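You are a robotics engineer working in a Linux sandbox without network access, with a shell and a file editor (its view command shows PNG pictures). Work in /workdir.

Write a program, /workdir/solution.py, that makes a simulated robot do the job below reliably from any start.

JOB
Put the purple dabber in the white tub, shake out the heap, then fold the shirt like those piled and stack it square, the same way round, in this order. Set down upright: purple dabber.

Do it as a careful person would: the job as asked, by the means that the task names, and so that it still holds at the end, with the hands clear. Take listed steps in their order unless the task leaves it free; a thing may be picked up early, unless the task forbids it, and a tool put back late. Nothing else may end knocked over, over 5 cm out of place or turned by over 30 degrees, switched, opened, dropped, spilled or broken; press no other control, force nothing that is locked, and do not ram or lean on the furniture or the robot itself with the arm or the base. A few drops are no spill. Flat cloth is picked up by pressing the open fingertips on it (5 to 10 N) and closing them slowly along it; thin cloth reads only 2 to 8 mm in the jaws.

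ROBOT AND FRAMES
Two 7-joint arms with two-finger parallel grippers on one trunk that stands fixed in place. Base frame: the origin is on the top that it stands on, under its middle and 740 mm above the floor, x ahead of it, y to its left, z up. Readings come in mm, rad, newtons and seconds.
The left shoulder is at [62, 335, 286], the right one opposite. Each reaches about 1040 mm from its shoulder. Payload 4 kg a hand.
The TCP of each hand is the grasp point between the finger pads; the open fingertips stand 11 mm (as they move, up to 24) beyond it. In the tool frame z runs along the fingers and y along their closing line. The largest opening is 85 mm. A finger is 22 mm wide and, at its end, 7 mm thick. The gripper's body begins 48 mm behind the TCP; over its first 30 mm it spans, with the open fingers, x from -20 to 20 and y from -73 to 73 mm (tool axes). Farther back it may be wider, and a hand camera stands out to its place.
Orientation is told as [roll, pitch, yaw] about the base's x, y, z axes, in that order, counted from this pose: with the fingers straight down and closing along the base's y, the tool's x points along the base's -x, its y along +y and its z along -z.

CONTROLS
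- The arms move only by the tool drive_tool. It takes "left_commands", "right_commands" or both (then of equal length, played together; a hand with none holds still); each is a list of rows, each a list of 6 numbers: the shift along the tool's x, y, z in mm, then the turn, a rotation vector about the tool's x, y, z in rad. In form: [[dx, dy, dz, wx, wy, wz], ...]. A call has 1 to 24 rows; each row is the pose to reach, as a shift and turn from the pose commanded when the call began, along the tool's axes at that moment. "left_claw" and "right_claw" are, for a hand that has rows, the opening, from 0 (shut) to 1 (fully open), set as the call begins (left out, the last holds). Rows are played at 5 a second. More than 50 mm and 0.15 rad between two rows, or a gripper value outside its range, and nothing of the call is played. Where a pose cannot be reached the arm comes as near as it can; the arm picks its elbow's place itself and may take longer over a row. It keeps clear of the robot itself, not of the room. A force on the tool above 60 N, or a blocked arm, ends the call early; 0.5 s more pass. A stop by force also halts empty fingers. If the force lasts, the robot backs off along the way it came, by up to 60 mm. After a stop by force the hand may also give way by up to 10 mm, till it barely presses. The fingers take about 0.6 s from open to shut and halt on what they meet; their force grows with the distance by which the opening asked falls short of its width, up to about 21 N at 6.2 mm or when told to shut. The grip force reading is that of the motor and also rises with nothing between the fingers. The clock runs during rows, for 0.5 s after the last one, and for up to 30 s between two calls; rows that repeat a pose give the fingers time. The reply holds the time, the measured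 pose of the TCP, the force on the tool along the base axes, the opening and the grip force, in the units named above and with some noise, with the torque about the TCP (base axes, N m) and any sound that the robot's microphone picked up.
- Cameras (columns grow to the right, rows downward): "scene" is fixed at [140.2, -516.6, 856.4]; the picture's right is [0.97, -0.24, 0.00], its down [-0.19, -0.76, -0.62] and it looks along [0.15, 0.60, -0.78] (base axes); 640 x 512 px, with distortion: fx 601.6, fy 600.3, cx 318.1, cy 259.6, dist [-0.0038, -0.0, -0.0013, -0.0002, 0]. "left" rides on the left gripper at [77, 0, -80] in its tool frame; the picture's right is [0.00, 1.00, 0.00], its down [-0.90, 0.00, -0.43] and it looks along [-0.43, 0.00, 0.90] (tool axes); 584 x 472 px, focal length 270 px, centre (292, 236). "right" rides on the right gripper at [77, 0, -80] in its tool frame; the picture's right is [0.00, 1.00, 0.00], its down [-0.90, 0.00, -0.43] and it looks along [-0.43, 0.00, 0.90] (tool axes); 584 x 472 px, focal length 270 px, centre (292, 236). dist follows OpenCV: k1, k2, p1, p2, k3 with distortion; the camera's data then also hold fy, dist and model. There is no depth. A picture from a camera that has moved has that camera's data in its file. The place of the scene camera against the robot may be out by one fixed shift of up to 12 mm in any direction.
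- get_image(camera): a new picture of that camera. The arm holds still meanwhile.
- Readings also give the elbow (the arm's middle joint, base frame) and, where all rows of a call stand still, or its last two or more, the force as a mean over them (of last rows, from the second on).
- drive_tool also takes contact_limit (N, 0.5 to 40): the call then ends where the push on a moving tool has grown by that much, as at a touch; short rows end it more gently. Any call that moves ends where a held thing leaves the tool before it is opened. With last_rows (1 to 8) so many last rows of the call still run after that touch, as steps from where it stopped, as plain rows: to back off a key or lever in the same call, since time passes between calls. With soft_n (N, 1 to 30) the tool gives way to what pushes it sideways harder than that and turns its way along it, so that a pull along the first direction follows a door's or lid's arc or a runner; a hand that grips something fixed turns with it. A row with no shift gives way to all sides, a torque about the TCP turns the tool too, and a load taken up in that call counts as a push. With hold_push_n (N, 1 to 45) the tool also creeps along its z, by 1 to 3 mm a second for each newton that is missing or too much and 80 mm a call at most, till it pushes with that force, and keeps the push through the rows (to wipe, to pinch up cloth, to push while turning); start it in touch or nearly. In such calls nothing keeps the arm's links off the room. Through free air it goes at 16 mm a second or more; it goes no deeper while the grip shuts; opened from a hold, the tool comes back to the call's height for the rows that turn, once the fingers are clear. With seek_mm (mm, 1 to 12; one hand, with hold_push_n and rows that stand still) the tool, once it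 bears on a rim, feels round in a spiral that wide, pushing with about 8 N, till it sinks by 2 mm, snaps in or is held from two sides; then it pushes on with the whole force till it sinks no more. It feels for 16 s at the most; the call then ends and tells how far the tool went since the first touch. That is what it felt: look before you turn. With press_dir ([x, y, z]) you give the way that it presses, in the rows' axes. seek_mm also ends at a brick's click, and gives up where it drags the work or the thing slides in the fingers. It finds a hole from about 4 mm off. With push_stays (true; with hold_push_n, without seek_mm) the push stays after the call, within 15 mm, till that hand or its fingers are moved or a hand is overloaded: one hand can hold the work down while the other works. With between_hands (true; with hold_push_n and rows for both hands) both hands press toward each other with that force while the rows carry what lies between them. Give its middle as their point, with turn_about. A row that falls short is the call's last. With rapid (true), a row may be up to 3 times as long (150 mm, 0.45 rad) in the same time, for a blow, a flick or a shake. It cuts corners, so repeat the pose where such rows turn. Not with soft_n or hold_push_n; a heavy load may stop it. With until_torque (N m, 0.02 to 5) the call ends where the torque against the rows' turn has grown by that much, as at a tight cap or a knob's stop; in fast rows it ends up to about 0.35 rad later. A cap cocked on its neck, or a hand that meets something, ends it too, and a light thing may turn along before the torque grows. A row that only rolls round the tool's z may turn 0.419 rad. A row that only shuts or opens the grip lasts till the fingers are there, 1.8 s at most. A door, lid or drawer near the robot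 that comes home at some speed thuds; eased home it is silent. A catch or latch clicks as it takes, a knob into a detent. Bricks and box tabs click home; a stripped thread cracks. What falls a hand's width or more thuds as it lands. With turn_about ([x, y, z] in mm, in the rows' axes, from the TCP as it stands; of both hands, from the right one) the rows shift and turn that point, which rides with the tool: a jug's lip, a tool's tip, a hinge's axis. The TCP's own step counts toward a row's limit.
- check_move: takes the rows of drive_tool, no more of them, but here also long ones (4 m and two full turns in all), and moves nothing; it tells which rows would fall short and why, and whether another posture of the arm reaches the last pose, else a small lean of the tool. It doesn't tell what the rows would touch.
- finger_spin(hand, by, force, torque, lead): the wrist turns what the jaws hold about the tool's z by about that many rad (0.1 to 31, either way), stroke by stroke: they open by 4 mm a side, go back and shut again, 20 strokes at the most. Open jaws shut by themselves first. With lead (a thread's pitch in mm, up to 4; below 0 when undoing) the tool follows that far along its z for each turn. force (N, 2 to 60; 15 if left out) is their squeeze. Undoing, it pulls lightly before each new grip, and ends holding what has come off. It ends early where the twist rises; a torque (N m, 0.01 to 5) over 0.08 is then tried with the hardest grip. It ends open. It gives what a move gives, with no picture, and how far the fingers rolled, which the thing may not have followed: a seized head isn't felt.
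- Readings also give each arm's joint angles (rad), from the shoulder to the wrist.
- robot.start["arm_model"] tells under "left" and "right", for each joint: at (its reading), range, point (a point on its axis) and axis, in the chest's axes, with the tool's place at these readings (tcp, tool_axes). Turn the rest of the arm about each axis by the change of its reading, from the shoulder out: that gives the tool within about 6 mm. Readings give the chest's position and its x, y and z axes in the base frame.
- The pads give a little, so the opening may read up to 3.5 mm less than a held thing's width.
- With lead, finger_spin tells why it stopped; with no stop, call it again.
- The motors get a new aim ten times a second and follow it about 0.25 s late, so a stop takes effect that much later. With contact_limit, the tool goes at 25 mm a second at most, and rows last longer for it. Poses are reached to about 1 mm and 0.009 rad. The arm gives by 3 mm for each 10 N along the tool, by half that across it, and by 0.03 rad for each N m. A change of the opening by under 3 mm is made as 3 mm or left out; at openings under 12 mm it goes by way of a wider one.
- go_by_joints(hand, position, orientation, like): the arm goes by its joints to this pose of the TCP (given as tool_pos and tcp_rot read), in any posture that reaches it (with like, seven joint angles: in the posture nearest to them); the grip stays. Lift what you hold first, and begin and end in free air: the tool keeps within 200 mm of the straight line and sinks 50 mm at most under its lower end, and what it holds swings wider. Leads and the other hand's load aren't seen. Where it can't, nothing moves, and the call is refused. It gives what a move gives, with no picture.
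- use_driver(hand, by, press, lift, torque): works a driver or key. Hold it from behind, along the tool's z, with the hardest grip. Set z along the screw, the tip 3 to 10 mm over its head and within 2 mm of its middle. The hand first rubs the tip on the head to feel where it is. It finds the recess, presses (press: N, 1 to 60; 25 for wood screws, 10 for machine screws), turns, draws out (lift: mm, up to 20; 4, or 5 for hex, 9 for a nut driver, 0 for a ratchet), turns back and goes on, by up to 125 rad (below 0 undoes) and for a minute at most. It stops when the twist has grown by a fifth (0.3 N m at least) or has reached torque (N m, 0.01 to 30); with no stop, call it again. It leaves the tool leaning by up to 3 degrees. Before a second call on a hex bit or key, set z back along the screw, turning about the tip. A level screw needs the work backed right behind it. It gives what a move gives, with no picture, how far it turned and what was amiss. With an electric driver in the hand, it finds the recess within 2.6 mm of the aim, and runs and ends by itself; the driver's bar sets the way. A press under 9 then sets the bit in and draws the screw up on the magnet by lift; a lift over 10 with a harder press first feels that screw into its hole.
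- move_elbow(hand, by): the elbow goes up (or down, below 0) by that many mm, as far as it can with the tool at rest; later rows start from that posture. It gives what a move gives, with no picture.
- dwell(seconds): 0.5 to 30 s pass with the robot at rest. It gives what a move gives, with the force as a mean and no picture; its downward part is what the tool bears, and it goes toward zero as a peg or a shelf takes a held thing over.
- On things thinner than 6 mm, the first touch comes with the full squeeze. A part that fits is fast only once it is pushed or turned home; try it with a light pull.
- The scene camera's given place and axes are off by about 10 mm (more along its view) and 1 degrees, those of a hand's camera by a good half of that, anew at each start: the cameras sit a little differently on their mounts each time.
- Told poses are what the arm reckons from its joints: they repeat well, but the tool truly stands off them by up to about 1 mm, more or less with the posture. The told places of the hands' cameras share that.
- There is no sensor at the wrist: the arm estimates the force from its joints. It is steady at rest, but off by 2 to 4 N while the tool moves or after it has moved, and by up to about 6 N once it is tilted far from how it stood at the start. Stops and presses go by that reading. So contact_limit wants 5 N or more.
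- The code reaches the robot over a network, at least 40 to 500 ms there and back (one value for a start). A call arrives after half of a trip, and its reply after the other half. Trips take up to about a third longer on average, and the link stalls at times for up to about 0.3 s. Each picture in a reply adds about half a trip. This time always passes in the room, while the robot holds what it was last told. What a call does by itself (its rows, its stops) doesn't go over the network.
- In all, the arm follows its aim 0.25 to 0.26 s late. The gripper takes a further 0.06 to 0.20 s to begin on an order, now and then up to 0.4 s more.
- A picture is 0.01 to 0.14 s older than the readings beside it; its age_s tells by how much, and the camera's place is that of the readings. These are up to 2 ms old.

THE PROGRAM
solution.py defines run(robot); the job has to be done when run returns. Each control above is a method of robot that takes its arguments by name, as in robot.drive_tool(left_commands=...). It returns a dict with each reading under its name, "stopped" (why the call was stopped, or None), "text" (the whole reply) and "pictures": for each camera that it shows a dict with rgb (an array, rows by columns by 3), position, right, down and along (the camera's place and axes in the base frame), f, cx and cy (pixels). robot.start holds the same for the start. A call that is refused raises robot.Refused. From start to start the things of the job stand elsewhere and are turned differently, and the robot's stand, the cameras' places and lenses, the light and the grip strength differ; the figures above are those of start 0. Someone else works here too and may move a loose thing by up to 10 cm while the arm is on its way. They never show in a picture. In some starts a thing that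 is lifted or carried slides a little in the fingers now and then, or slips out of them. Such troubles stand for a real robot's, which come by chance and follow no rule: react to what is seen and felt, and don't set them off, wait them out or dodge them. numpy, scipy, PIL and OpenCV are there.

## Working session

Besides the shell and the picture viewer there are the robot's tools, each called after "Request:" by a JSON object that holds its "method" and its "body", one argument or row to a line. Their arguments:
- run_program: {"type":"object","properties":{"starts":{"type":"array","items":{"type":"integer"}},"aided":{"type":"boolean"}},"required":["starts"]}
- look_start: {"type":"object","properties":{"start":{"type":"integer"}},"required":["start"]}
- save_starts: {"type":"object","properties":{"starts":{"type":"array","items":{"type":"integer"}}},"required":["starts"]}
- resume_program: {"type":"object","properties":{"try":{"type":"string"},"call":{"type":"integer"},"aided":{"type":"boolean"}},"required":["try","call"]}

Start 0 reads:
clock: 0.0
left_tool_pos: [452.1, 83.2, 307.0]
left_tcp_rot: [0.0, 0.0, 0.0]
left_force: [0.0, 0.0, 0.0]
left_wrist_torque: [0.0, 0.0, 0.0]
left_grip_width: 85.3
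left_gripper_force: 0.0
left_joint angles: [0.314, 0.407, -0.375, 1.377, 0.147, 1.388, 2.454]
left_elbow: [218.0, 284.9, 672.8]
right_tool_pos: [441.2, -383.2, 279.5]
right_tcp_rot: [0.0, -0.002, -0.001]
right_force: [0.0, 0.0, 0.0]
right_wrist_torque: [0.0, 0.0, 0.0]
right_grip_width: 85.3
right_gripper_force: 0.1
right_joint angles: [2.039, -0.789, 1.415, 1.737, 0.778, 1.562, 2.447]
right_elbow: [202.1, -588.0, 587.0]
chest position: [0.1, -0.2, 285.8]
chest axes: [[1.0, 0.0, 0.0], [0.0, 1.0, 0.0], [0.0, 0.0, 1.0]]
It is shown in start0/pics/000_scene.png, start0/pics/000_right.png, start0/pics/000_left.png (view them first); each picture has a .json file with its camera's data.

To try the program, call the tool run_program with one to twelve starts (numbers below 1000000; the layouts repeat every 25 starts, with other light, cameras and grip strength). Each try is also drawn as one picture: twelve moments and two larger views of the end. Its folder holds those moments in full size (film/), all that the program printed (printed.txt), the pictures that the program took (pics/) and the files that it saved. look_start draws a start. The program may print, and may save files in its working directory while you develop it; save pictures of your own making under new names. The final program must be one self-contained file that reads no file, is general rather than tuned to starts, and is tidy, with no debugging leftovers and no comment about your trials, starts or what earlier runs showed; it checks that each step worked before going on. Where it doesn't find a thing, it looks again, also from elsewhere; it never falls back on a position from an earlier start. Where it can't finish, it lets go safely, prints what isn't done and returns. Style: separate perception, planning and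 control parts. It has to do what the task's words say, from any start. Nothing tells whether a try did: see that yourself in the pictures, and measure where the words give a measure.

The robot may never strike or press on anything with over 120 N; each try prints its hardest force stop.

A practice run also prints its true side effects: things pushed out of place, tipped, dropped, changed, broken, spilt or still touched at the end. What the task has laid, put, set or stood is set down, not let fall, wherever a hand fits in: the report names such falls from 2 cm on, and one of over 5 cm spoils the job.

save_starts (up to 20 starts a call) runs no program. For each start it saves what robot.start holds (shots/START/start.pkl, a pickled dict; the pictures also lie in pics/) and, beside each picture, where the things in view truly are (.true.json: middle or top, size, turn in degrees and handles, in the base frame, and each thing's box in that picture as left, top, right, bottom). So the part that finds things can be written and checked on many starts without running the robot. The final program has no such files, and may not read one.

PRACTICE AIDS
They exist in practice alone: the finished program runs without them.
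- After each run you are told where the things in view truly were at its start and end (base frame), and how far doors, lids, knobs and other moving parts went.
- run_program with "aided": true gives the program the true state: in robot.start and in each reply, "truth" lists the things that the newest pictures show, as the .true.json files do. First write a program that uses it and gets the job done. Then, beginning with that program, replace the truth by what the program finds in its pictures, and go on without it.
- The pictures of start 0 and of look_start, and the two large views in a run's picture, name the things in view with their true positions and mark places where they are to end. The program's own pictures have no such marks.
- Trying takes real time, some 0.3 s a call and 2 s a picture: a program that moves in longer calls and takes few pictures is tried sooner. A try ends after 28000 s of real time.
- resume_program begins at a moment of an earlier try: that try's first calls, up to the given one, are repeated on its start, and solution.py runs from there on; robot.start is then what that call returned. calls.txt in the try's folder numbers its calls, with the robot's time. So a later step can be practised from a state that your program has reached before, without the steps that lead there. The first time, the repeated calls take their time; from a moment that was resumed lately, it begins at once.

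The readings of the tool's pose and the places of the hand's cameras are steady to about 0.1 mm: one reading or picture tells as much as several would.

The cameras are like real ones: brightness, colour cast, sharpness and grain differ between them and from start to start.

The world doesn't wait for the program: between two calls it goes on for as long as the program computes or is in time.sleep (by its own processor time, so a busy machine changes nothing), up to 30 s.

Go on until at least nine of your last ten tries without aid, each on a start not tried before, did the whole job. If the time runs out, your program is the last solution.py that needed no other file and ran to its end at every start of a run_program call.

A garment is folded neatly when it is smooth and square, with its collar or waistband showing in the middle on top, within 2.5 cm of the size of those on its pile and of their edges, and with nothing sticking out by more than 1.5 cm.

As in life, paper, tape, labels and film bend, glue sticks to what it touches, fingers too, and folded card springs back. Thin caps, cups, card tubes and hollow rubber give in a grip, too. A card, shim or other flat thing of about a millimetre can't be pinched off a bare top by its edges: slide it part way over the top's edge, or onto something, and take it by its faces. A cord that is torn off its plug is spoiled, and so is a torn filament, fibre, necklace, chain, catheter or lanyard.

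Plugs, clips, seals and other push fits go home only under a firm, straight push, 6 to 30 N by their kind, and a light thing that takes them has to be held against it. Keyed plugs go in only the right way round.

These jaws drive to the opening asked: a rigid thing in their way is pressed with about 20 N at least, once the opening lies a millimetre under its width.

```bash
cd /workdir; ls -laR . | head -50; cat start0/pics/*.json; nproc; free -g; python3 -c "import numpy, scipy, cv2, PIL; print(numpy.__version__, scipy.__version__, cv2.__version__, PIL.__version__)"; pip list 2>/dev/null
```

```text
.:
total 16
drwxr-xr-x  4 agent agent 4096 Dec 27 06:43 .
drwxr-xr-x 22 root  root  4096 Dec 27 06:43 ..
drwxr-xr-x  2 agent agent 4096 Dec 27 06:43 pics
drwxr-xr-x  3 agent agent 4096 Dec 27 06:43 start0

./pics:
total 8
drwxr-xr-x 2 agent agent 4096 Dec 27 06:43 .
drwxr-xr-x 4 agent agent 4096 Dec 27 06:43 ..

./start0:
total 12
drwxr-xr-x 3 agent agent 4096 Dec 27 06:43 .
drwxr-xr-x 4 agent agent 4096 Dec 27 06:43 ..
drwxr-xr-x 2 agent agent 4096 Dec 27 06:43 pics

./start0/pics:
total 1124
drwxr-xr-x 2 agent agent   4096 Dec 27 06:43 .
drwxr-xr-x 3 agent agent   4096 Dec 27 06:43 ..
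-rw-r--r-- 1 agent agent    191 Jan  1  1970 000_left.json
-rw-r--r-- 1 agent agent 387208 Jan  1  1970 000_left.png
-rw-r--r-- 1 agent agent    195 Jan  1  1970 000_right.json
-rw-r--r-- 1 agent agent 293317 Jan  1  1970 000_right.png
-rw-r--r-- 1 agent agent    273 Jan  1  1970 000_scene.json
-rw-r--r-- 1 agent agent 443538 Jan  1  1970 000_scene.png
{"position": [375.9, 83.3, 387.8], "right": [0.0001, 1.0, 0.0004], "down": [0.9032, -0.0002, 0.4293], "along": [0.4293, 0.0004, -0.9032], "f": 269.7, "cx": 292.0, "cy": 236.0, "age_s": 0.052}{"position": [364.5, -382.3, 358.6], "right": [0.0007, 1.0, -0.0002], "down": [0.9023, -0.0005, 0.4311], "along": [0.4311, -0.0004, -0.9023], "f": 269.7, "cx": 292.0, "cy": 236.0, "age_s": 0.036}{"position": [140.2, -516.6, 856.4], "right": [0.9696, -0.2448, 0.0], "down": [-0.1916, -0.759, -0.6223], "along": [0.1523, 0.6034, -0.7828], "f": 601.6, "cx": 318.1, "cy": 259.6, "fy": 600.3, "dist": [-0.0038, -0.0, -0.0013, -0.0002, 0], "model": "radial", "age_s": 0.088}2
               total        used        free      shared  buff/cache   available
Mem:               3           0           3           0           0           3
Swap:              0           0           0
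2.3.5 1.16.1 4.12.0 12.3.0
```

View /workdir/start0/pics/000_scene.png

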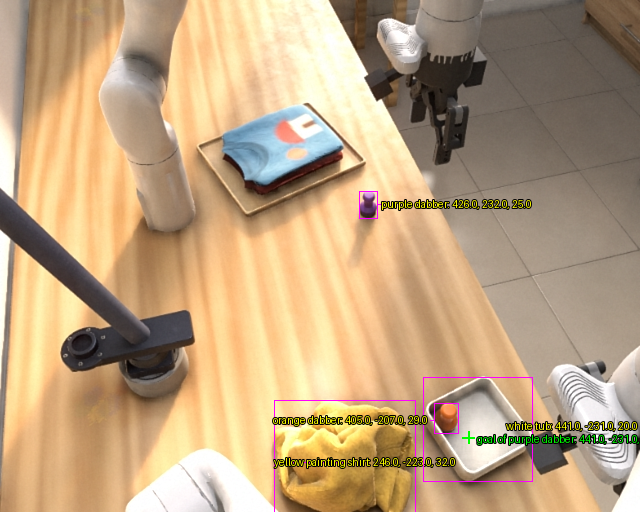

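View /workdir/start0/pics/000_left.png

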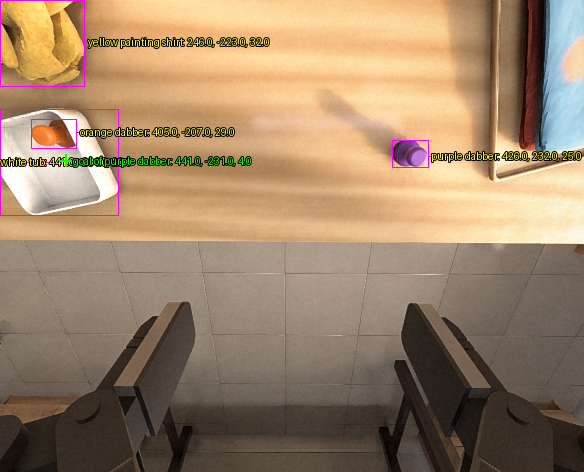

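View /workdir/start0/pics/000_right.png

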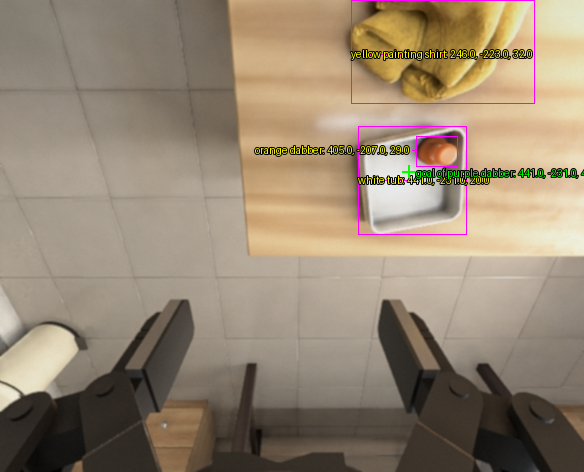

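Request:
{"method": "save_starts", "body": {
  "starts": [0,1,2,3,4,5,6,7,8,9,10,11,12,13,14,15,16,17,18,19]
}}

```text
shots/0: start.pkl, pics/000_scene.true.json, pics/000_right.true.json, pics/000_left.true.json
shots/1: start.pkl, pics/000_scene.true.json, pics/000_right.true.json, pics/000_left.true.json
shots/2: start.pkl, pics/000_scene.true.json, pics/000_right.true.json, pics/000_left.true.json
shots/3: start.pkl, pics/000_scene.true.json, pics/000_right.true.json, pics/000_left.true.json
shots/4: start.pkl, pics/000_scene.true.json, pics/000_right.true.json, pics/000_left.true.json
shots/5: start.pkl, pics/000_scene.true.json, pics/000_right.true.json, pics/000_left.true.json
shots/6: start.pkl, pics/000_scene.true.json, pics/000_right.true.json, pics/000_left.true.json
shots/7: start.pkl, pics/000_scene.true.json, pics/000_right.true.json, pics/000_left.true.json
shots/8: start.pkl, pics/000_scene.true.json, pics/000_right.true.json, pics/000_left.true.json
shots/9: start.pkl, pics/000_scene.true.json, pics/000_right.true.json, pics/000_left.true.json
shots/10: start.pkl, pics/000_scene.true.json, pics/000_right.true.json, pics/000_left.true.json
shots/11: start.pkl, pics/000_scene.true.json, pics/000_right.true.json, pics/000_left.true.json
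shots/12: start.pkl, pics/000_scene.true.json, pics/000_right.true.json, pics/000_left.true.json
shots/13: start.pkl, pics/000_scene.true.json, pics/000_right.true.json, pics/000_left.true.json
shots/14: start.pkl, pics/000_scene.true.json, pics/000_right.true.json, pics/000_left.true.json
shots/15: start.pkl, pics/000_scene.true.json, pics/000_right.true.json, pics/000_left.true.json
shots/16: start.pkl, pics/000_scene.true.json, pics/000_right.true.json, pics/000_left.true.json
shots/17: start.pkl, pics/000_scene.true.json, pics/000_right.true.json, pics/000_left.true.json
shots/18: start.pkl, pics/000_scene.true.json, pics/000_right.true.json, pics/000_left.true.json
shots/19: start.pkl, pics/000_scene.true.json, pics/000_right.true.json, pics/000_left.true.json
```

Request:
{"method": "look_start", "body": {
  "start": 1
}}

```text
clock: 0.0
left_tool_pos: [453.5, -77.0, 371.0]
left_tcp_rot: [0.002, 0.0, 0.0]
left_force: [0.0, 0.0, 0.0]
left_wrist_torque: [0.0, 0.0, 0.0]
left_grip_width: 85.2
left_gripper_force: 0.0
left_joint angles: [0.827, 0.66, 0.073, 0.71, -0.045, 1.773, 2.363]
left_elbow: [239.0, 144.1, 618.0]
right_tool_pos: [389.1, -491.3, 339.6]
right_tcp_rot: [0.0, 0.002, 0.0]
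right_force: [0.0, 0.0, 0.0]
right_wrist_torque: [0.0, 0.0, 0.0]
right_grip_width: 85.2
right_gripper_force: 0.1
right_joint angles: [0.04, 0.14, 0.586, 1.623, -0.079, 1.405, -2.587]
right_elbow: [121.8, -334.2, 702.2]
chest position: [-0.0, -0.0, 285.9]
chest axes: [[1.0, 0.0, 0.0], [0.0, 1.0, 0.0], [0.0, 0.0, 1.0]]
pictures: runs/002_start1/pics/000_scene.png, runs/002_start1/pics/000_right.png, runs/002_start1/pics/000_left.png
```

Request:
{"method": "save_starts", "body": {
  "starts": [20,21,22,23,24,25,26,27,28,29,30,31,32,33,34,35,36,37,38,39]
}}

```text
shots/20: start.pkl, pics/000_scene.true.json, pics/000_right.true.json, pics/000_left.true.json
shots/21: start.pkl, pics/000_scene.true.json, pics/000_right.true.json, pics/000_left.true.json
shots/22: start.pkl, pics/000_scene.true.json, pics/000_right.true.json, pics/000_left.true.json
shots/23: start.pkl, pics/000_scene.true.json, pics/000_right.true.json, pics/000_left.true.json
shots/24: start.pkl, pics/000_scene.true.json, pics/000_right.true.json, pics/000_left.true.json
shots/25: start.pkl, pics/000_scene.true.json, pics/000_right.true.json, pics/000_left.true.json
shots/26: start.pkl, pics/000_scene.true.json, pics/000_right.true.json, pics/000_left.true.json
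shots/27: start.pkl, pics/000_scene.true.json, pics/000_right.true.json, pics/000_left.true.json
shots/28: start.pkl, pics/000_scene.true.json, pics/000_right.true.json, pics/000_left.true.json
shots/29: start.pkl, pics/000_scene.true.json, pics/000_right.true.json, pics/000_left.true.json
shots/30: start.pkl, pics/000_scene.true.json, pics/000_right.true.json, pics/000_left.true.json
shots/31: start.pkl, pics/000_scene.true.json, pics/000_right.true.json, pics/000_left.true.json
shots/32: start.pkl, pics/000_scene.true.json, pics/000_right.true.json, pics/000_left.true.json
shots/33: start.pkl, pics/000_scene.true.json, pics/000_right.true.json, pics/000_left.true.json
shots/34: start.pkl, pics/000_scene.true.json, pics/000_right.true.json, pics/000_left.true.json
shots/35: start.pkl, pics/000_scene.true.json, pics/000_right.true.json, pics/000_left.true.json
shots/36: start.pkl, pics/000_scene.true.json, pics/000_right.true.json, pics/000_left.true.json
shots/37: start.pkl, pics/000_scene.true.json, pics/000_right.true.json, pics/000_left.true.json
shots/38: start.pkl, pics/000_scene.true.json, pics/000_right.true.json, pics/000_left.true.json
shots/39: start.pkl, pics/000_scene.true.json, pics/000_right.true.json, pics/000_left.true.json
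```

```bash
cd /workdir; ls -R shots/0; cat shots/0/pics/*.true.json; python3 -c "
import pickle
s=pickle.load(open('shots/0/start.pkl','rb'))
for k,v in s.items():
    if k=='pictures':
        for c,p in v.items(): print(c,{a:(b if a!='rgb' else b.shape) for a,b in p.items()})
    else: print(k,':',v)
"
```

```text
shots/0:
pics
start.pkl

shots/0/pics:
000_left.json
000_left.png
000_left.true.json
000_right.json
000_right.png
000_right.true.json
000_scene.json
000_scene.png
000_scene.true.json
{"time_s": 0.0, "things": [{"name": "purple dabber", "centre": [426.0, 232.0, 25.0], "size": [34.0, 34.0, 50.0], "yaw": 113.0, "tilt": 0, "foot_top_z": [0.0, 50.0], "box": [392, 140, 428, 167]}, {"name": "dabber tub", "top": [441.0, -231.0, 4.0], "size": [109.0, 109.0], "yaw": 102.0}, {"name": "yellow painting shirt", "centre": [246.0, -223.0, 32.0], "corners": [[346.0, -197.0, 2.0], [237.0, -122.0, 3.0], [149.0, -237.0, 7.0], [288.0, -318.0, 14.0]], "top_z": 111.0, "own_corners": [[242.0, -174.0, 1.0], [267.0, -235.0, 1.0], [298.0, -294.0, 1.0], [184.0, -185.0, 1.0]], "lies_open": 0.19, "neck": [270.0, -257.0, 34.0], "box": [0, 0, 84, 86]}, {"name": "white tub", "centre": [441.0, -231.0, 20.0], "size": [115.0, 115.0, 40.0], "yaw": 102.0, "tilt": 0, "foot_top_z": [0.0, 40.0], "box": [0, 109, 118, 215]}, {"name": "orange dabber", "centre": [405.0, -207.0, 29.0], "size": [34.0, 34.0, 50.0], "yaw": 102.0, "tilt": 0, "foot_top_z": [4.0, 54.0], "box": [31, 119, 76, 148]}]}{"time_s": 0.0, "things": [{"name": "purple dabber", "centre": [426.0, 232.0, 25.0], "size": [34.0, 34.0, 50.0], "yaw": 113.0, "tilt": 0, "foot_top_z": [0.0, 50.0]}, {"name": "dabber tub", "top": [441.0, -231.0, 4.0], "size": [109.0, 109.0], "yaw": 102.0}, {"name": "yellow painting shirt", "centre": [246.0, -223.0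, 32.0], "corners": [[346.0, -197.0, 2.0], [237.0, -122.0, 3.0], [149.0, -237.0, 7.0], [288.0, -318.0, 14.0]], "top_z": 111.0, "own_corners": [[242.0, -174.0, 1.0], [267.0, -235.0, 1.0], [298.0, -294.0, 1.0], [184.0, -185.0, 1.0]], "lies_open": 0.19, "neck": [270.0, -257.0, 34.0], "box": [351, 0, 534, 103]}, {"name": "white tub", "centre": [441.0, -231.0, 20.0], "size": [115.0, 115.0, 40.0], "yaw": 102.0, "tilt": 0, "foot_top_z": [0.0, 40.0], "box": [358, 126, 466, 234]}, {"name": "orange dabber", "centre": [405.0, -207.0, 29.0], "size": [34.0, 34.0, 50.0], "yaw": 102.0, "tilt": 0, "foot_top_z": [4.0, 54.0], "box": [416, 136, 457, 166]}]}{"time_s": 0.0, "things": [{"name": "purple dabber", "centre": [426.0, 232.0, 25.0], "size": [34.0, 34.0, 50.0], "yaw": 113.0, "tilt": 0, "foot_top_z": [0.0, 50.0], "box": [359, 191, 377, 218]}, {"name": "dabber tub", "top": [441.0, -231.0, 4.0], "size": [109.0, 109.0], "yaw": 102.0}, {"name": "yellow painting shirt", "centre": [246.0, -223.0, 32.0], "corners": [[346.0, -197.0, 2.0], [237.0, -122.0, 3.0], [149.0, -237.0, 7.0], [288.0, -318.0, 14.0]], "top_z": 111.0, "own_corners": [[242.0, -174.0, 1.0], [267.0, -235.0, 1.0], [298.0, -294.0, 1.0], [184.0, -185.0, 1.0]], "lies_open": 0.19, "neck": [270.0, -257.0, 34.0], "box": [274, 400, 415, 519]}, {"name": "white tub", "centre": [441.0, -231.0, 20.0], "size": [115.0, 115.0, 40.0], "yaw": 102.0, "tilt": 0, "foot_top_z": [0.0, 40.0], "box": [423, 377, 532, 481]}, {"name": "orange dabber", "centre": [405.0, -207.0, 29.0], "size": [34.0, 34.0, 50.0], "yaw": 102.0, "tilt": 0, "foot_top_z": [4.0, 54.0], "box": [434, 403, 458, 433]}]}stopped : None
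text : clock: 0.0
left_tool_pos: [452.1, 83.2, 307.0]
left_tcp_rot: [0.0, 0.0, 0.0]
left_force: [0.0, 0.0, 0.0]
left_wrist_torque: [0.0, 0.0, 0.0]
left_grip_width: 85.3
left_gripper_force: 0.0
left_joint angles: [0.314, 0.407, -0.375, 1.377, 0.147, 1.388, 2.454]
left_elbow: [218.0, 284.9, 672.8]
right_tool_pos: [441.2, -383.2, 279.5]
right_tcp_rot: [0.0, -0.002, -0.001]
right_force: [0.0, 0.0, 0.0]
right_wrist_torque: [0.0, 0.0, 0.0]
right_grip_width: 85.3
right_gripper_force: 0.1
right_joint angles: [2.039, -0.789, 1.415, 1.737, 0.778, 1.562, 2.447]
right_elbow: [202.1, -588.0, 587.0]
chest position: [0.1, -0.2, 285.8]
chest axes: [[1.0, 0.0, 0.0], [0.0, 1.0, 0.0], [0.0, 0.0, 1.0]]
clock : 0.0
left_tool_pos : [452.1, 83.2, 307.0]
left_tcp_rot : [0.0, 0.0, 0.0]
left_force : [0.0, 0.0, 0.0]
left_wrist_torque : [0.0, 0.0, 0.0]
left_grip_width : 85.3
left_gripper_force : 0.0
left_joint angles : [0.314, 0.407, -0.375, 1.377, 0.147, 1.388, 2.454]
left_elbow : [218.0, 284.9, 672.8]
right_tool_pos : [441.2, -383.2, 279.5]
right_tcp_rot : [0.0, -0.002, -0.001]
right_force : [0.0, 0.0, 0.0]
right_wrist_torque : [0.0, 0.0, 0.0]
right_grip_width : 85.3
right_gripper_force : 0.1
right_joint angles : [2.039, -0.789, 1.415, 1.737, 0.778, 1.562, 2.447]
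right_elbow : [202.1, -588.0, 587.0]
chest position : [0.1, -0.2, 285.8]
chest axes : [[1.0, 0.0, 0.0], [0.0, 1.0, 0.0], [0.0, 0.0, 1.0]]
scene {'position': array([ 140.2, -516.6,  856.4]), 'right': array([ 0.9696, -0.2448,  0.    ]), 'down': array([-0.1916, -0.759 , -0.6223]), 'along': array([ 0.1523,  0.6034, -0.7828]), 'f': 601.6, 'cx': 318.1, 'cy': 259.6, 'fy': 600.3, 'dist': array([-0.0038, -0.    , -0.0013, -0.0002,  0.    ]), 'model': 'radial', 'age_s': 0.088, 'rgb': (512, 640, 3)}
right {'position': array([ 364.5, -382.3,  358.6]), 'right': array([ 7.e-04,  1.e+00, -2.e-04]), 'down': array([ 9.023e-01, -5.000e-04,  4.311e-01]), 'along': array([ 4.311e-01, -4.000e-04, -9.023e-01]), 'f': 269.7, 'cx': 292.0, 'cy': 236.0, 'age_s': 0.036, 'rgb': (472, 584, 3)}
left {'position': array([375.9,  83.3, 387.8]), 'right': array([1.e-04, 1.e+00, 4.e-04]), 'down': array([ 9.032e-01, -2.000e-04,  4.293e-01]), 'along': array([ 4.293e-01,  4.000e-04, -9.032e-01]), 'f': 269.7, 'cx': 292.0, 'cy': 236.0, 'age_s': 0.052, 'rgb': (472, 584, 3)}
arm_model : {'left': {'at': [0.31451, 0.40614, -0.37472, 1.37689, 0.14748, 1.38684, 2.45341], 'range': [[-3.05433, 3.05433], [-2.19911, 2.19911], [-3.05433, 3.05433], [0.03491, 2.53073], [-3.05433, 3.05433], [-2.04204, 2.04204], [-3.05433, 3.05433]], 'point': [[60.0, 330.0, -128.3], [61.7, 335.1, 0.0], [142.7, 315.5, 193.3], [217.8, 284.8, 387.5], [372.2, 149.6, 350.1], [452.5, 83.3, 330.7], [452.2, 83.3, 163.2]], 'axis': [[0.0, 0.0, -1.0], [0.3093, 0.951, 0.0], [0.3756, -0.1222, 0.9187], [0.6076, 0.781, -0.1446], [0.7591, -0.6245, -0.1837], [0.6353, 0.7723, -0.0001], [-0.0007, 0.0004, -1.0]], 'slides': [False, False, False, False, False, False, False], 'tcp': [452.1, 83.3, 21.2], 'tool_axes': [[-1.0, 0.0003, 0.0007], [0.0003, 1.0, 0.0004], [-0.0007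, 0.0004, -1.0]]}, 'right': {'at': [2.03802, -0.78889, 1.41529, 1.73625, 0.77789, 1.56242, 2.44695], 'range': [[-3.05433, 3.05433], [-2.19911, 2.19911], [-3.05433, 3.05433], [0.03491, 2.53073], [-3.05433, 3.05433], [-2.04204, 2.04204], [-3.05433, 3.05433]], 'point': [[60.0, -330.0, -128.3], [64.8, -327.6, 0.0], [137.7, -458.0, 148.3], [202.1, -587.8, 301.0], [359.5, -451.0, 303.9], [440.8, -383.1, 303.1], [440.9, -383.0, 135.6]], 'axis': [[0.0, 0.0, 1.0], [-0.8928, -0.4504, 0.0], [-0.3196, 0.6335, -0.7047], [-0.4518, 0.5518, 0.701], [-0.7689, -0.6393, 0.0076], [-0.6393, 0.7689, -0.0011], [-0.0014, 0.0003, 1.0]], 'slides': [False, False, False, False, False, False, False], 'tcp': [441.1, -383.1, -6.4], 'tool_axes': [[-1.0, 0.001, -0.0014], [0.001, 1.0, -0.0003], [0.0014, -0.0003, -1.0]]}}
```

```bash
cd /workdir; mkdir -p dev viz; cat > dev/montage.py <<'E'
import pickle,sys,numpy as np,cv2
def mont(ims,cols,scale=1.0):
    ims=[cv2.resize(i,None,fx=scale,fy=scale,interpolation=cv2.INTER_AREA if scale<1 else cv2.INTER_CUBIC) for i in ims]
    h=max(i.shape[0] for i in ims); w=max(i.shape[1] for i in ims)
    rows=(len(ims)+cols-1)//cols
    o=np.zeros((rows*h,cols*w,3),np.uint8)
    for k,i in enumerate(ims):
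        if i.ndim==2: i=np.dstack([i]*3)
        o[(k//cols)*h:(k//cols)*h+i.shape[0],(k%cols)*w:(k%cols)*w+i.shape[1]]=i
    return o
def lab(im,t):
    im=np.ascontiguousarray(im.copy()); cv2.putText(im,str(t),(8,28),0,0.9,(0,0,0),5); cv2.putText(im,str(t),(8,28),0,0.9,(255,255,255),2); return im
def save(p,im): cv2.imwrite(p,im[...,::-1] if im.ndim==3 else im)
E
cat > dev/m1.py <<'E'
from montage import *
import json
for a,(lo,hi) in enumerate([(0,12),(12,25)]):
    ims=[lab(pickle.load(open(f'shots/{s}/start.pkl','rb'))['pictures']['scene']['rgb'],s) for s in range(lo,hi)]
    save(f'viz/scenes{a}.png',mont(ims,4,0.72))
for s in range(27):
    st=pickle.load(open(f'shots/{s}/start.pkl','rb'))
    th={}
    for c in ['scene','left','right']:
        for t in json.load(open(f'shots/{s}/pics/000_{c}.true.json'))['things']: th[t['name']]=t
    print(s,st['left_tool_pos'],st['right_tool_pos'],st['pictures']['scene']['position'], st['arm_model']['left']['point'][0])
    print('   ',' | '.join(f"{n} {t.get('centre',t.get('top'))} {t.get('size','')} {t.get('yaw','')}" for n,t in th.items() if n!='dabber tub').replace('.0',''))
E
PYTHONPATH=dev python3 dev/m1.py
```

```text
Traceback (most recent call last):
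  File "/workdir/dev/m1.py", line 1, in <module>
    from montage import *
  File "/workdir/dev/montage.py", line 1, in <module>
    import pickle,sys,numpy as np,cv2
ModuleNotFoundError: No module named 'cv2'
```

View /workdir/viz/scenes0.png

```text
The path /workdir/viz/scenes0.png does not exist. Please provide a valid path.
```

View /workdir/viz/scenes1.png

```text
The path /workdir/viz/scenes1.png does not exist. Please provide a valid path.
```

View /workdir/viz/scenes0.png

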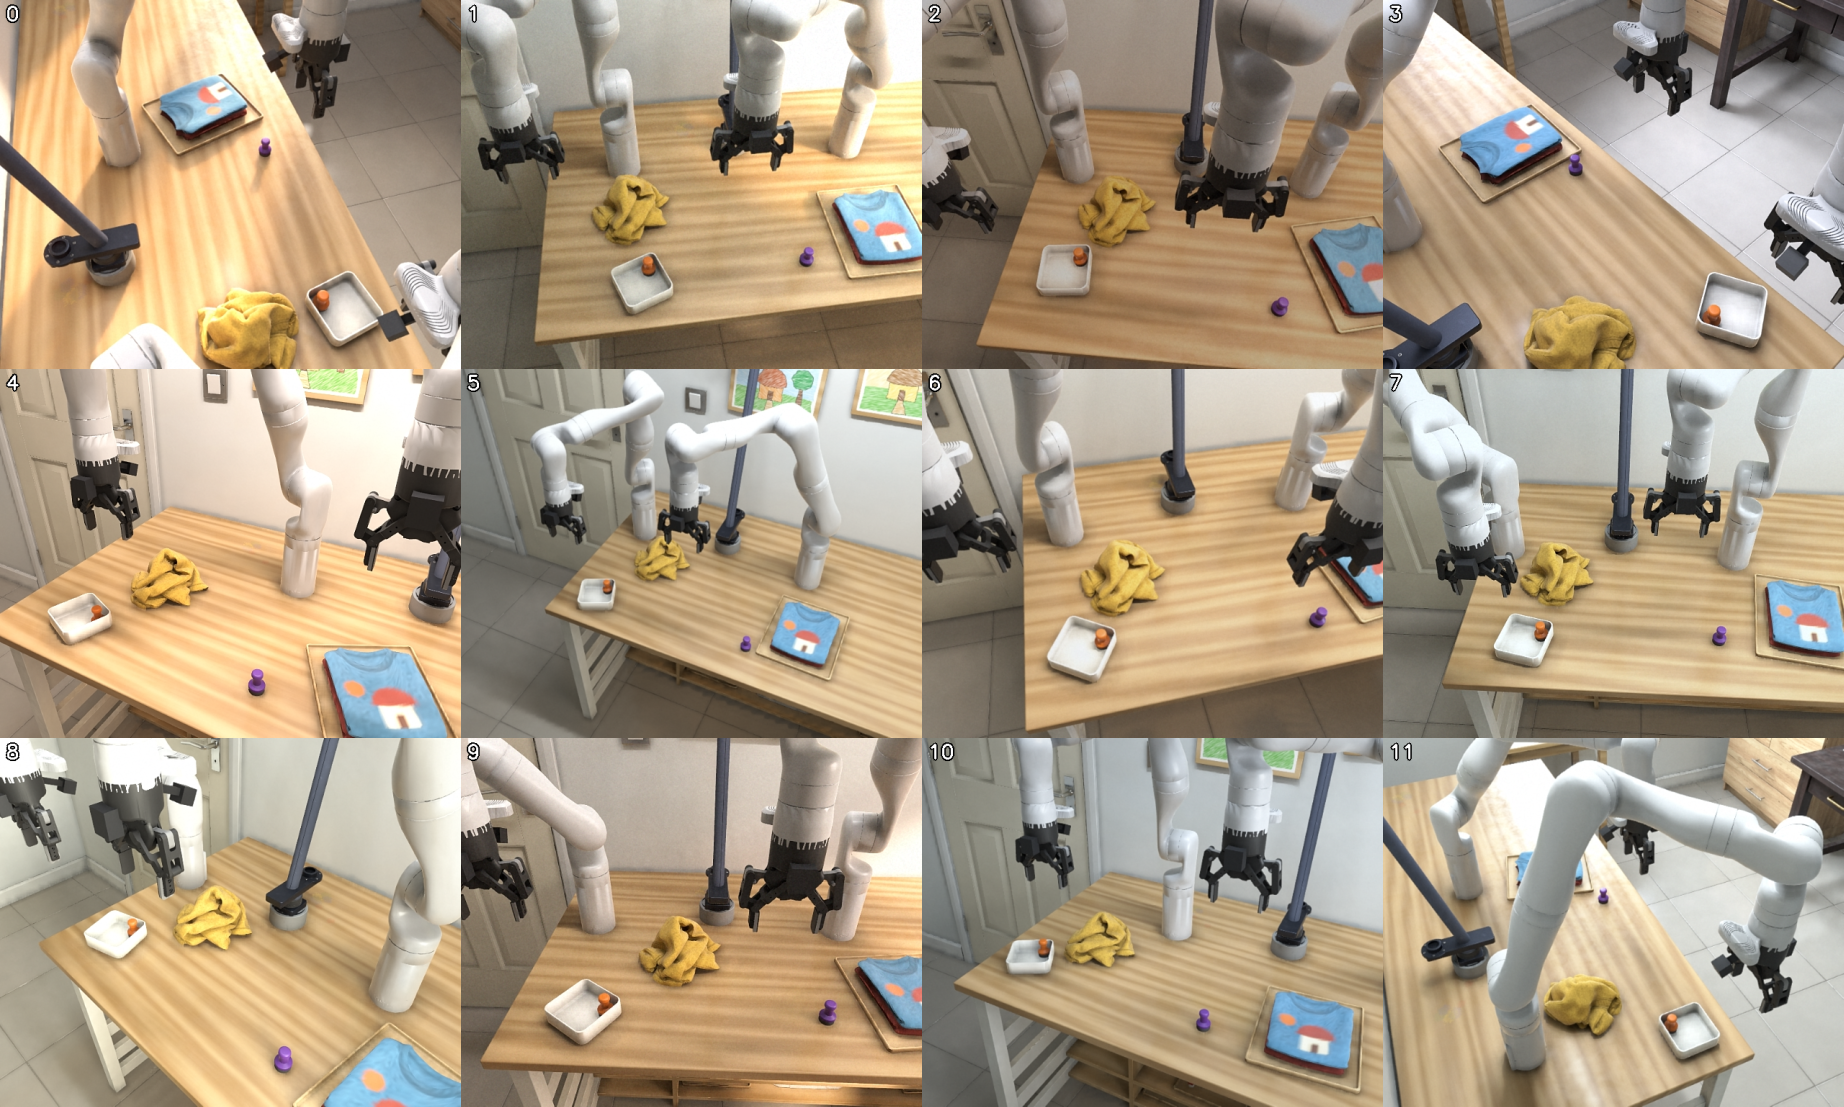

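View /workdir/viz/scenes1.png

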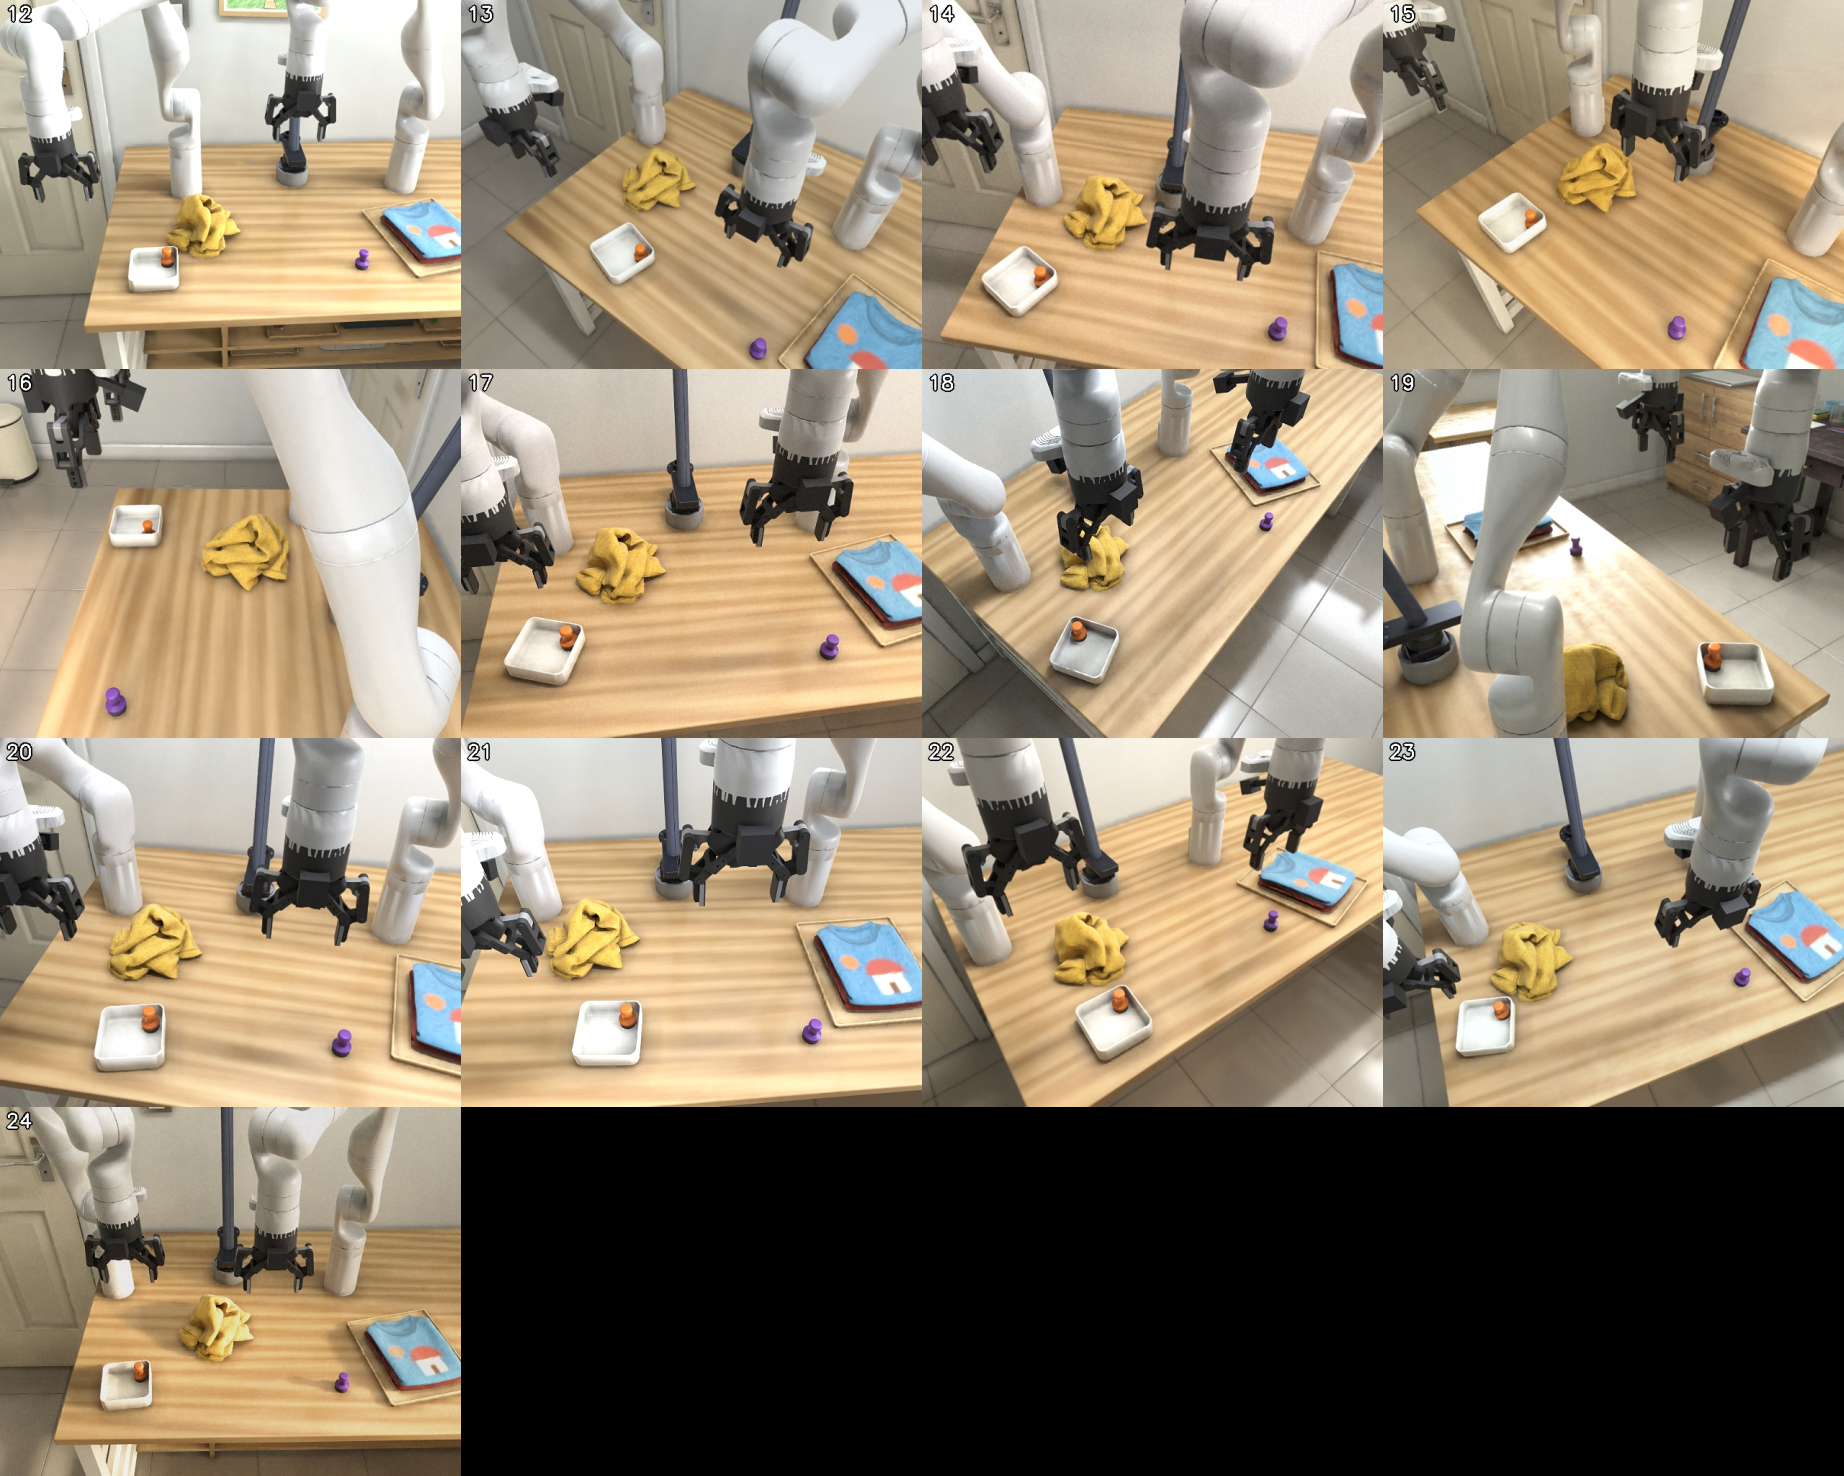

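```bash
cd /workdir; cat > dev/m2.py <<'E'
from montage import *
import json
for s in range(30):
    th={}
    for c in ['scene','left','right']:
        for t in json.load(open(f'shots/{s}/pics/000_{c}.true.json'))['things']: th[t['name']]=t
    t=th['yellow painting shirt']; c=np.array(t['centre']); 
    oc=np.array(t['own_corners'])-[c[0],c[1],0]; n=np.array(t['neck'])-[c[0],c[1],0]
    a=np.arctan2(*(oc[2]-oc[3])[[1,0]])
    R=np.array([[np.cos(a),np.sin(a),0],[-np.sin(a),np.cos(a),0],[0,0,1]])
    print(s,c,round(np.degrees(a)),np.round(oc@R.T).tolist(),np.round(R@n),t['top_z'],t['lies_open'])
    if s in(4,): print(json.dumps(list(th.values())))
for cam in ['left','right']:
    ims=[lab(pickle.load(open(f'shots/{s}/start.pkl','rb'))['pictures'][cam]['rgb'][:300],s) for s in range(0,24)]
    save(f'viz/{cam}.png',mont(ims,4,0.8))
E
python3 dev/m2.py
```

```text
0 [ 246. -223.   32.] -44 [[-37.0, 33.0, 1.0], [23.0, 6.0, 1.0], [87.0, -15.0, 1.0], [-71.0, -15.0, 1.0]] [41. -8. 34.] 111.0 0.19
1 [ 232. -318.   32.] -76 [[-37.0, 32.0, 1.0], [23.0, 6.0, 1.0], [86.0, -16.0, 1.0], [-72.0, -16.0, 1.0]] [40. -8. 34.] 111.0 0.19
2 [ 204. -195.   32.] -71 [[-37.0, 32.0, 1.0], [23.0, 6.0, 1.0], [87.0, -16.0, 1.0], [-72.0, -16.0, 1.0]] [40. -8. 34.] 111.0 0.19
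3 [ 197. -120.   32.] -83 [[-36.0, 33.0, 1.0], [24.0, 7.0, 1.0], [87.0, -15.0, 1.0], [-71.0, -15.0, 1.0]] [41. -8. 34.] 111.0 0.19
4 [ 229. -641.   32.] -70 [[-37.0, 32.0, 1.0], [24.0, 6.0, 1.0], [86.0, -16.0, 1.0], [-72.0, -16.0, 1.0]] [41. -9. 34.] 111.0 0.19
[{"name": "purple dabber", "centre": [434.0, -284.0, 25.0], "size": [34.0, 34.0, 50.0], "yaw": 106.0, "tilt": 0, "foot_top_z": [0.0, 50.0], "box": [536, 165, 584, 196]}, {"name": "dabber tub", "top": [446.0, -738.0, 4.0], "size": [109.0, 109.0], "yaw": 68.0}, {"name": "yellow painting shirt", "centre": [229.0, -641.0, 32.0], "corners": [[330.0, -660.0, 2.0], [264.0, -546.0, 3.0], [135.0, -611.0, 7.0], [226.0, -745.0, 14.0]], "top_z": 111.0, "own_corners": [[246.0, -595.0, 1.0], [243.0, -661.0, 1.0], [244.0, -727.0, 1.0], [189.0, -579.0, 1.0]], "lies_open": 0.19, "neck": [235.0, -682.0, 34.0], "box": [170, 0, 362, 91]}, {"name": "orange dabber", "centre": [429.0, -697.0, 29.0], "size": [34.0, 34.0, 50.0], "yaw": 68.0, "tilt": 0, "foot_top_z": [4.0, 54.0], "box": [214, 164, 244, 195]}, {"name": "white tub", "centre": [446.0, -738.0, 20.0], "size": [115.0, 115.0, 40.0], "yaw": 68.0, "tilt": 0, "foot_top_z": [0.0, 40.0], "box": [140, 132, 255, 249]}, {"name": "folded blue painting shirt", "centre": [348.0, -67.0, 35.0], "size": [189.0, 229.0, 21.0], "yaw": 117.0, "tilt": 0, "foot_top_z": [25.0, 46.0]}, {"name": "folded red painting shirt", "centre": [343.0, -66.0, 14.0], "size": [189.0, 229.0, 21.0], "yaw": 116.0, "tilt": 0, "foot_top_z": [2.0, 26.0]}, {"name": "shirt tray", "centre": [346.0, -70.0, 7.0], "size": [235.0, 280.0, 13.0], "yaw": 116.0, "tilt": 0, "foot_top_z": [0.0, 13.0]}]
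5 [ 204. -189.   32.] -78 [[-36.0, 32.0, 1.0], [24.0, 6.0, 1.0], [88.0, -16.0, 1.0], [-71.0, -16.0, 1.0]] [41. -9. 34.] 111.0 0.19
6 [ 252. -206.   32.] -90 [[-37.0, 33.0, 1.0], [24.0, 7.0, 1.0], [87.0, -15.0, 1.0], [-71.0, -15.0, 1.0]] [41. -8. 34.] 111.0 0.19
7 [ 165. -172.   32.] -54 [[-37.0, 32.0, 1.0], [23.0, 6.0, 1.0], [87.0, -15.0, 1.0], [-72.0, -15.0, 1.0]] [40. -7. 34.] 111.0 0.19
8 [ 165. -126.   32.] -70 [[-37.0, 32.0, 1.0], [24.0, 6.0, 1.0], [87.0, -16.0, 1.0], [-71.0, -16.0, 1.0]] [41. -8. 34.] 111.0 0.19
9 [198. -91.  32.] -68 [[-37.0, 32.0, 1.0], [23.0, 6.0, 1.0], [86.0, -16.0, 1.0], [-72.0, -16.0, 1.0]] [41. -9. 34.] 111.0 0.19
10 [ 248. -492.   32.] -89 [[-36.0, 33.0, 1.0], [24.0, 7.0, 1.0], [87.0, -15.0, 1.0], [-71.0, -15.0, 1.0]] [41. -8. 34.] 111.0 0.19
11 [ 231. -251.   32.] -68 [[-37.0, 32.0, 1.0], [23.0, 6.0, 1.0], [86.0, -16.0, 1.0], [-72.0, -16.0, 1.0]] [41. -9. 34.] 111.0 0.19
12 [ 257. -283.   32.] -49 [[-37.0, 32.0, 1.0], [23.0, 7.0, 1.0], [87.0, -15.0, 1.0], [-71.0, -15.0, 1.0]] [40. -8. 34.] 111.0 0.19
13 [ 220. -171.   32.] -62 [[-36.0, 32.0, 1.0], [24.0, 6.0, 1.0], [87.0, -15.0, 1.0], [-71.0, -15.0, 1.0]] [41. -8. 34.] 111.0 0.19
14 [ 106. -153.   32.] -48 [[-37.0, 32.0, 1.0], [24.0, 7.0, 1.0], [87.0, -15.0, 1.0], [-71.0, -15.0, 1.0]] [41. -8. 34.] 111.0 0.19
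15 [ 222. -159.   32.] -83 [[-36.0, 33.0, 1.0], [24.0, 6.0, 1.0], [87.0, -16.0, 1.0], [-71.0, -16.0, 1.0]] [41. -8. 34.] 111.0 0.19
16 [ 218. -165.   32.] -46 [[-37.0, 32.0, 1.0], [23.0, 7.0, 1.0], [86.0, -16.0, 1.0], [-71.0, -16.0, 1.0]] [41. -8. 34.] 111.0 0.19
17 [ 174. -166.   32.] -57 [[-37.0, 32.0, 1.0], [24.0, 6.0, 1.0], [87.0, -16.0, 1.0], [-71.0, -16.0, 1.0]] [41. -9. 34.] 111.0 0.19
18 [ 177. -162.   32.] -72 [[-37.0, 32.0, 1.0], [22.0, 4.0, 1.0], [86.0, -16.0, 1.0], [-71.0, -16.0, 1.0]] [41. -8. 34.] 111.0 0.19
19 [ 187. -201.   32.] -53 [[-37.0, 33.0, 1.0], [23.0, 6.0, 1.0], [86.0, -15.0, 1.0], [-71.0, -15.0, 1.0]] [40. -8. 34.] 111.0 0.19
20 [ 220. -208.   32.] -93 [[-37.0, 32.0, 1.0], [24.0, 6.0, 1.0], [87.0, -16.0, 1.0], [-71.0, -16.0, 1.0]] [42. -9. 34.] 111.0 0.19
21 [ 195. -200.   32.] -92 [[-36.0, 32.0, 1.0], [24.0, 6.0, 1.0], [87.0, -16.0, 1.0], [-71.0, -16.0, 1.0]] [41. -8. 34.] 111.0 0.19
22 [ 203. -142.   32.] -53 [[-37.0, 33.0, 1.0], [23.0, 6.0, 1.0], [86.0, -15.0, 1.0], [-71.0, -15.0, 1.0]] [40. -8. 34.] 111.0 0.19
23 [ 204. -205.   32.] -61 [[-37.0, 32.0, 1.0], [24.0, 6.0, 1.0], [87.0, -15.0, 1.0], [-71.0, -15.0, 1.0]] [41. -8. 34.] 111.0 0.19
24 [242. -34.  32.] -63 [[-36.0, 32.0, 1.0], [24.0, 7.0, 1.0], [87.0, -15.0, 1.0], [-71.0, -15.0, 1.0]] [41. -8. 34.] 111.0 0.19
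25 [ 246. -223.   32.] -44 [[-37.0, 33.0, 1.0], [23.0, 6.0, 1.0], [87.0, -15.0, 1.0], [-71.0, -15.0, 1.0]] [41. -8. 34.] 111.0 0.19
26 [ 232. -318.   32.] -76 [[-37.0, 32.0, 1.0], [23.0, 6.0, 1.0], [86.0, -16.0, 1.0], [-72.0, -16.0, 1.0]] [40. -8. 34.] 111.0 0.19
27 [ 204. -195.   32.] -71 [[-37.0, 32.0, 1.0], [23.0, 6.0, 1.0], [87.0, -16.0, 1.0], [-72.0, -16.0, 1.0]] [40. -8. 34.] 111.0 0.19
28 [ 197. -120.   32.] -83 [[-36.0, 33.0, 1.0], [24.0, 7.0, 1.0], [87.0, -15.0, 1.0], [-71.0, -15.0, 1.0]] [41. -8. 34.] 111.0 0.19
29 [ 228. -641.   32.] -70 [[-37.0, 33.0, 1.0], [24.0, 7.0, 1.0], [86.0, -15.0, 1.0], [-72.0, -15.0, 1.0]] [41. -8. 34.] 111.0 0.19
```

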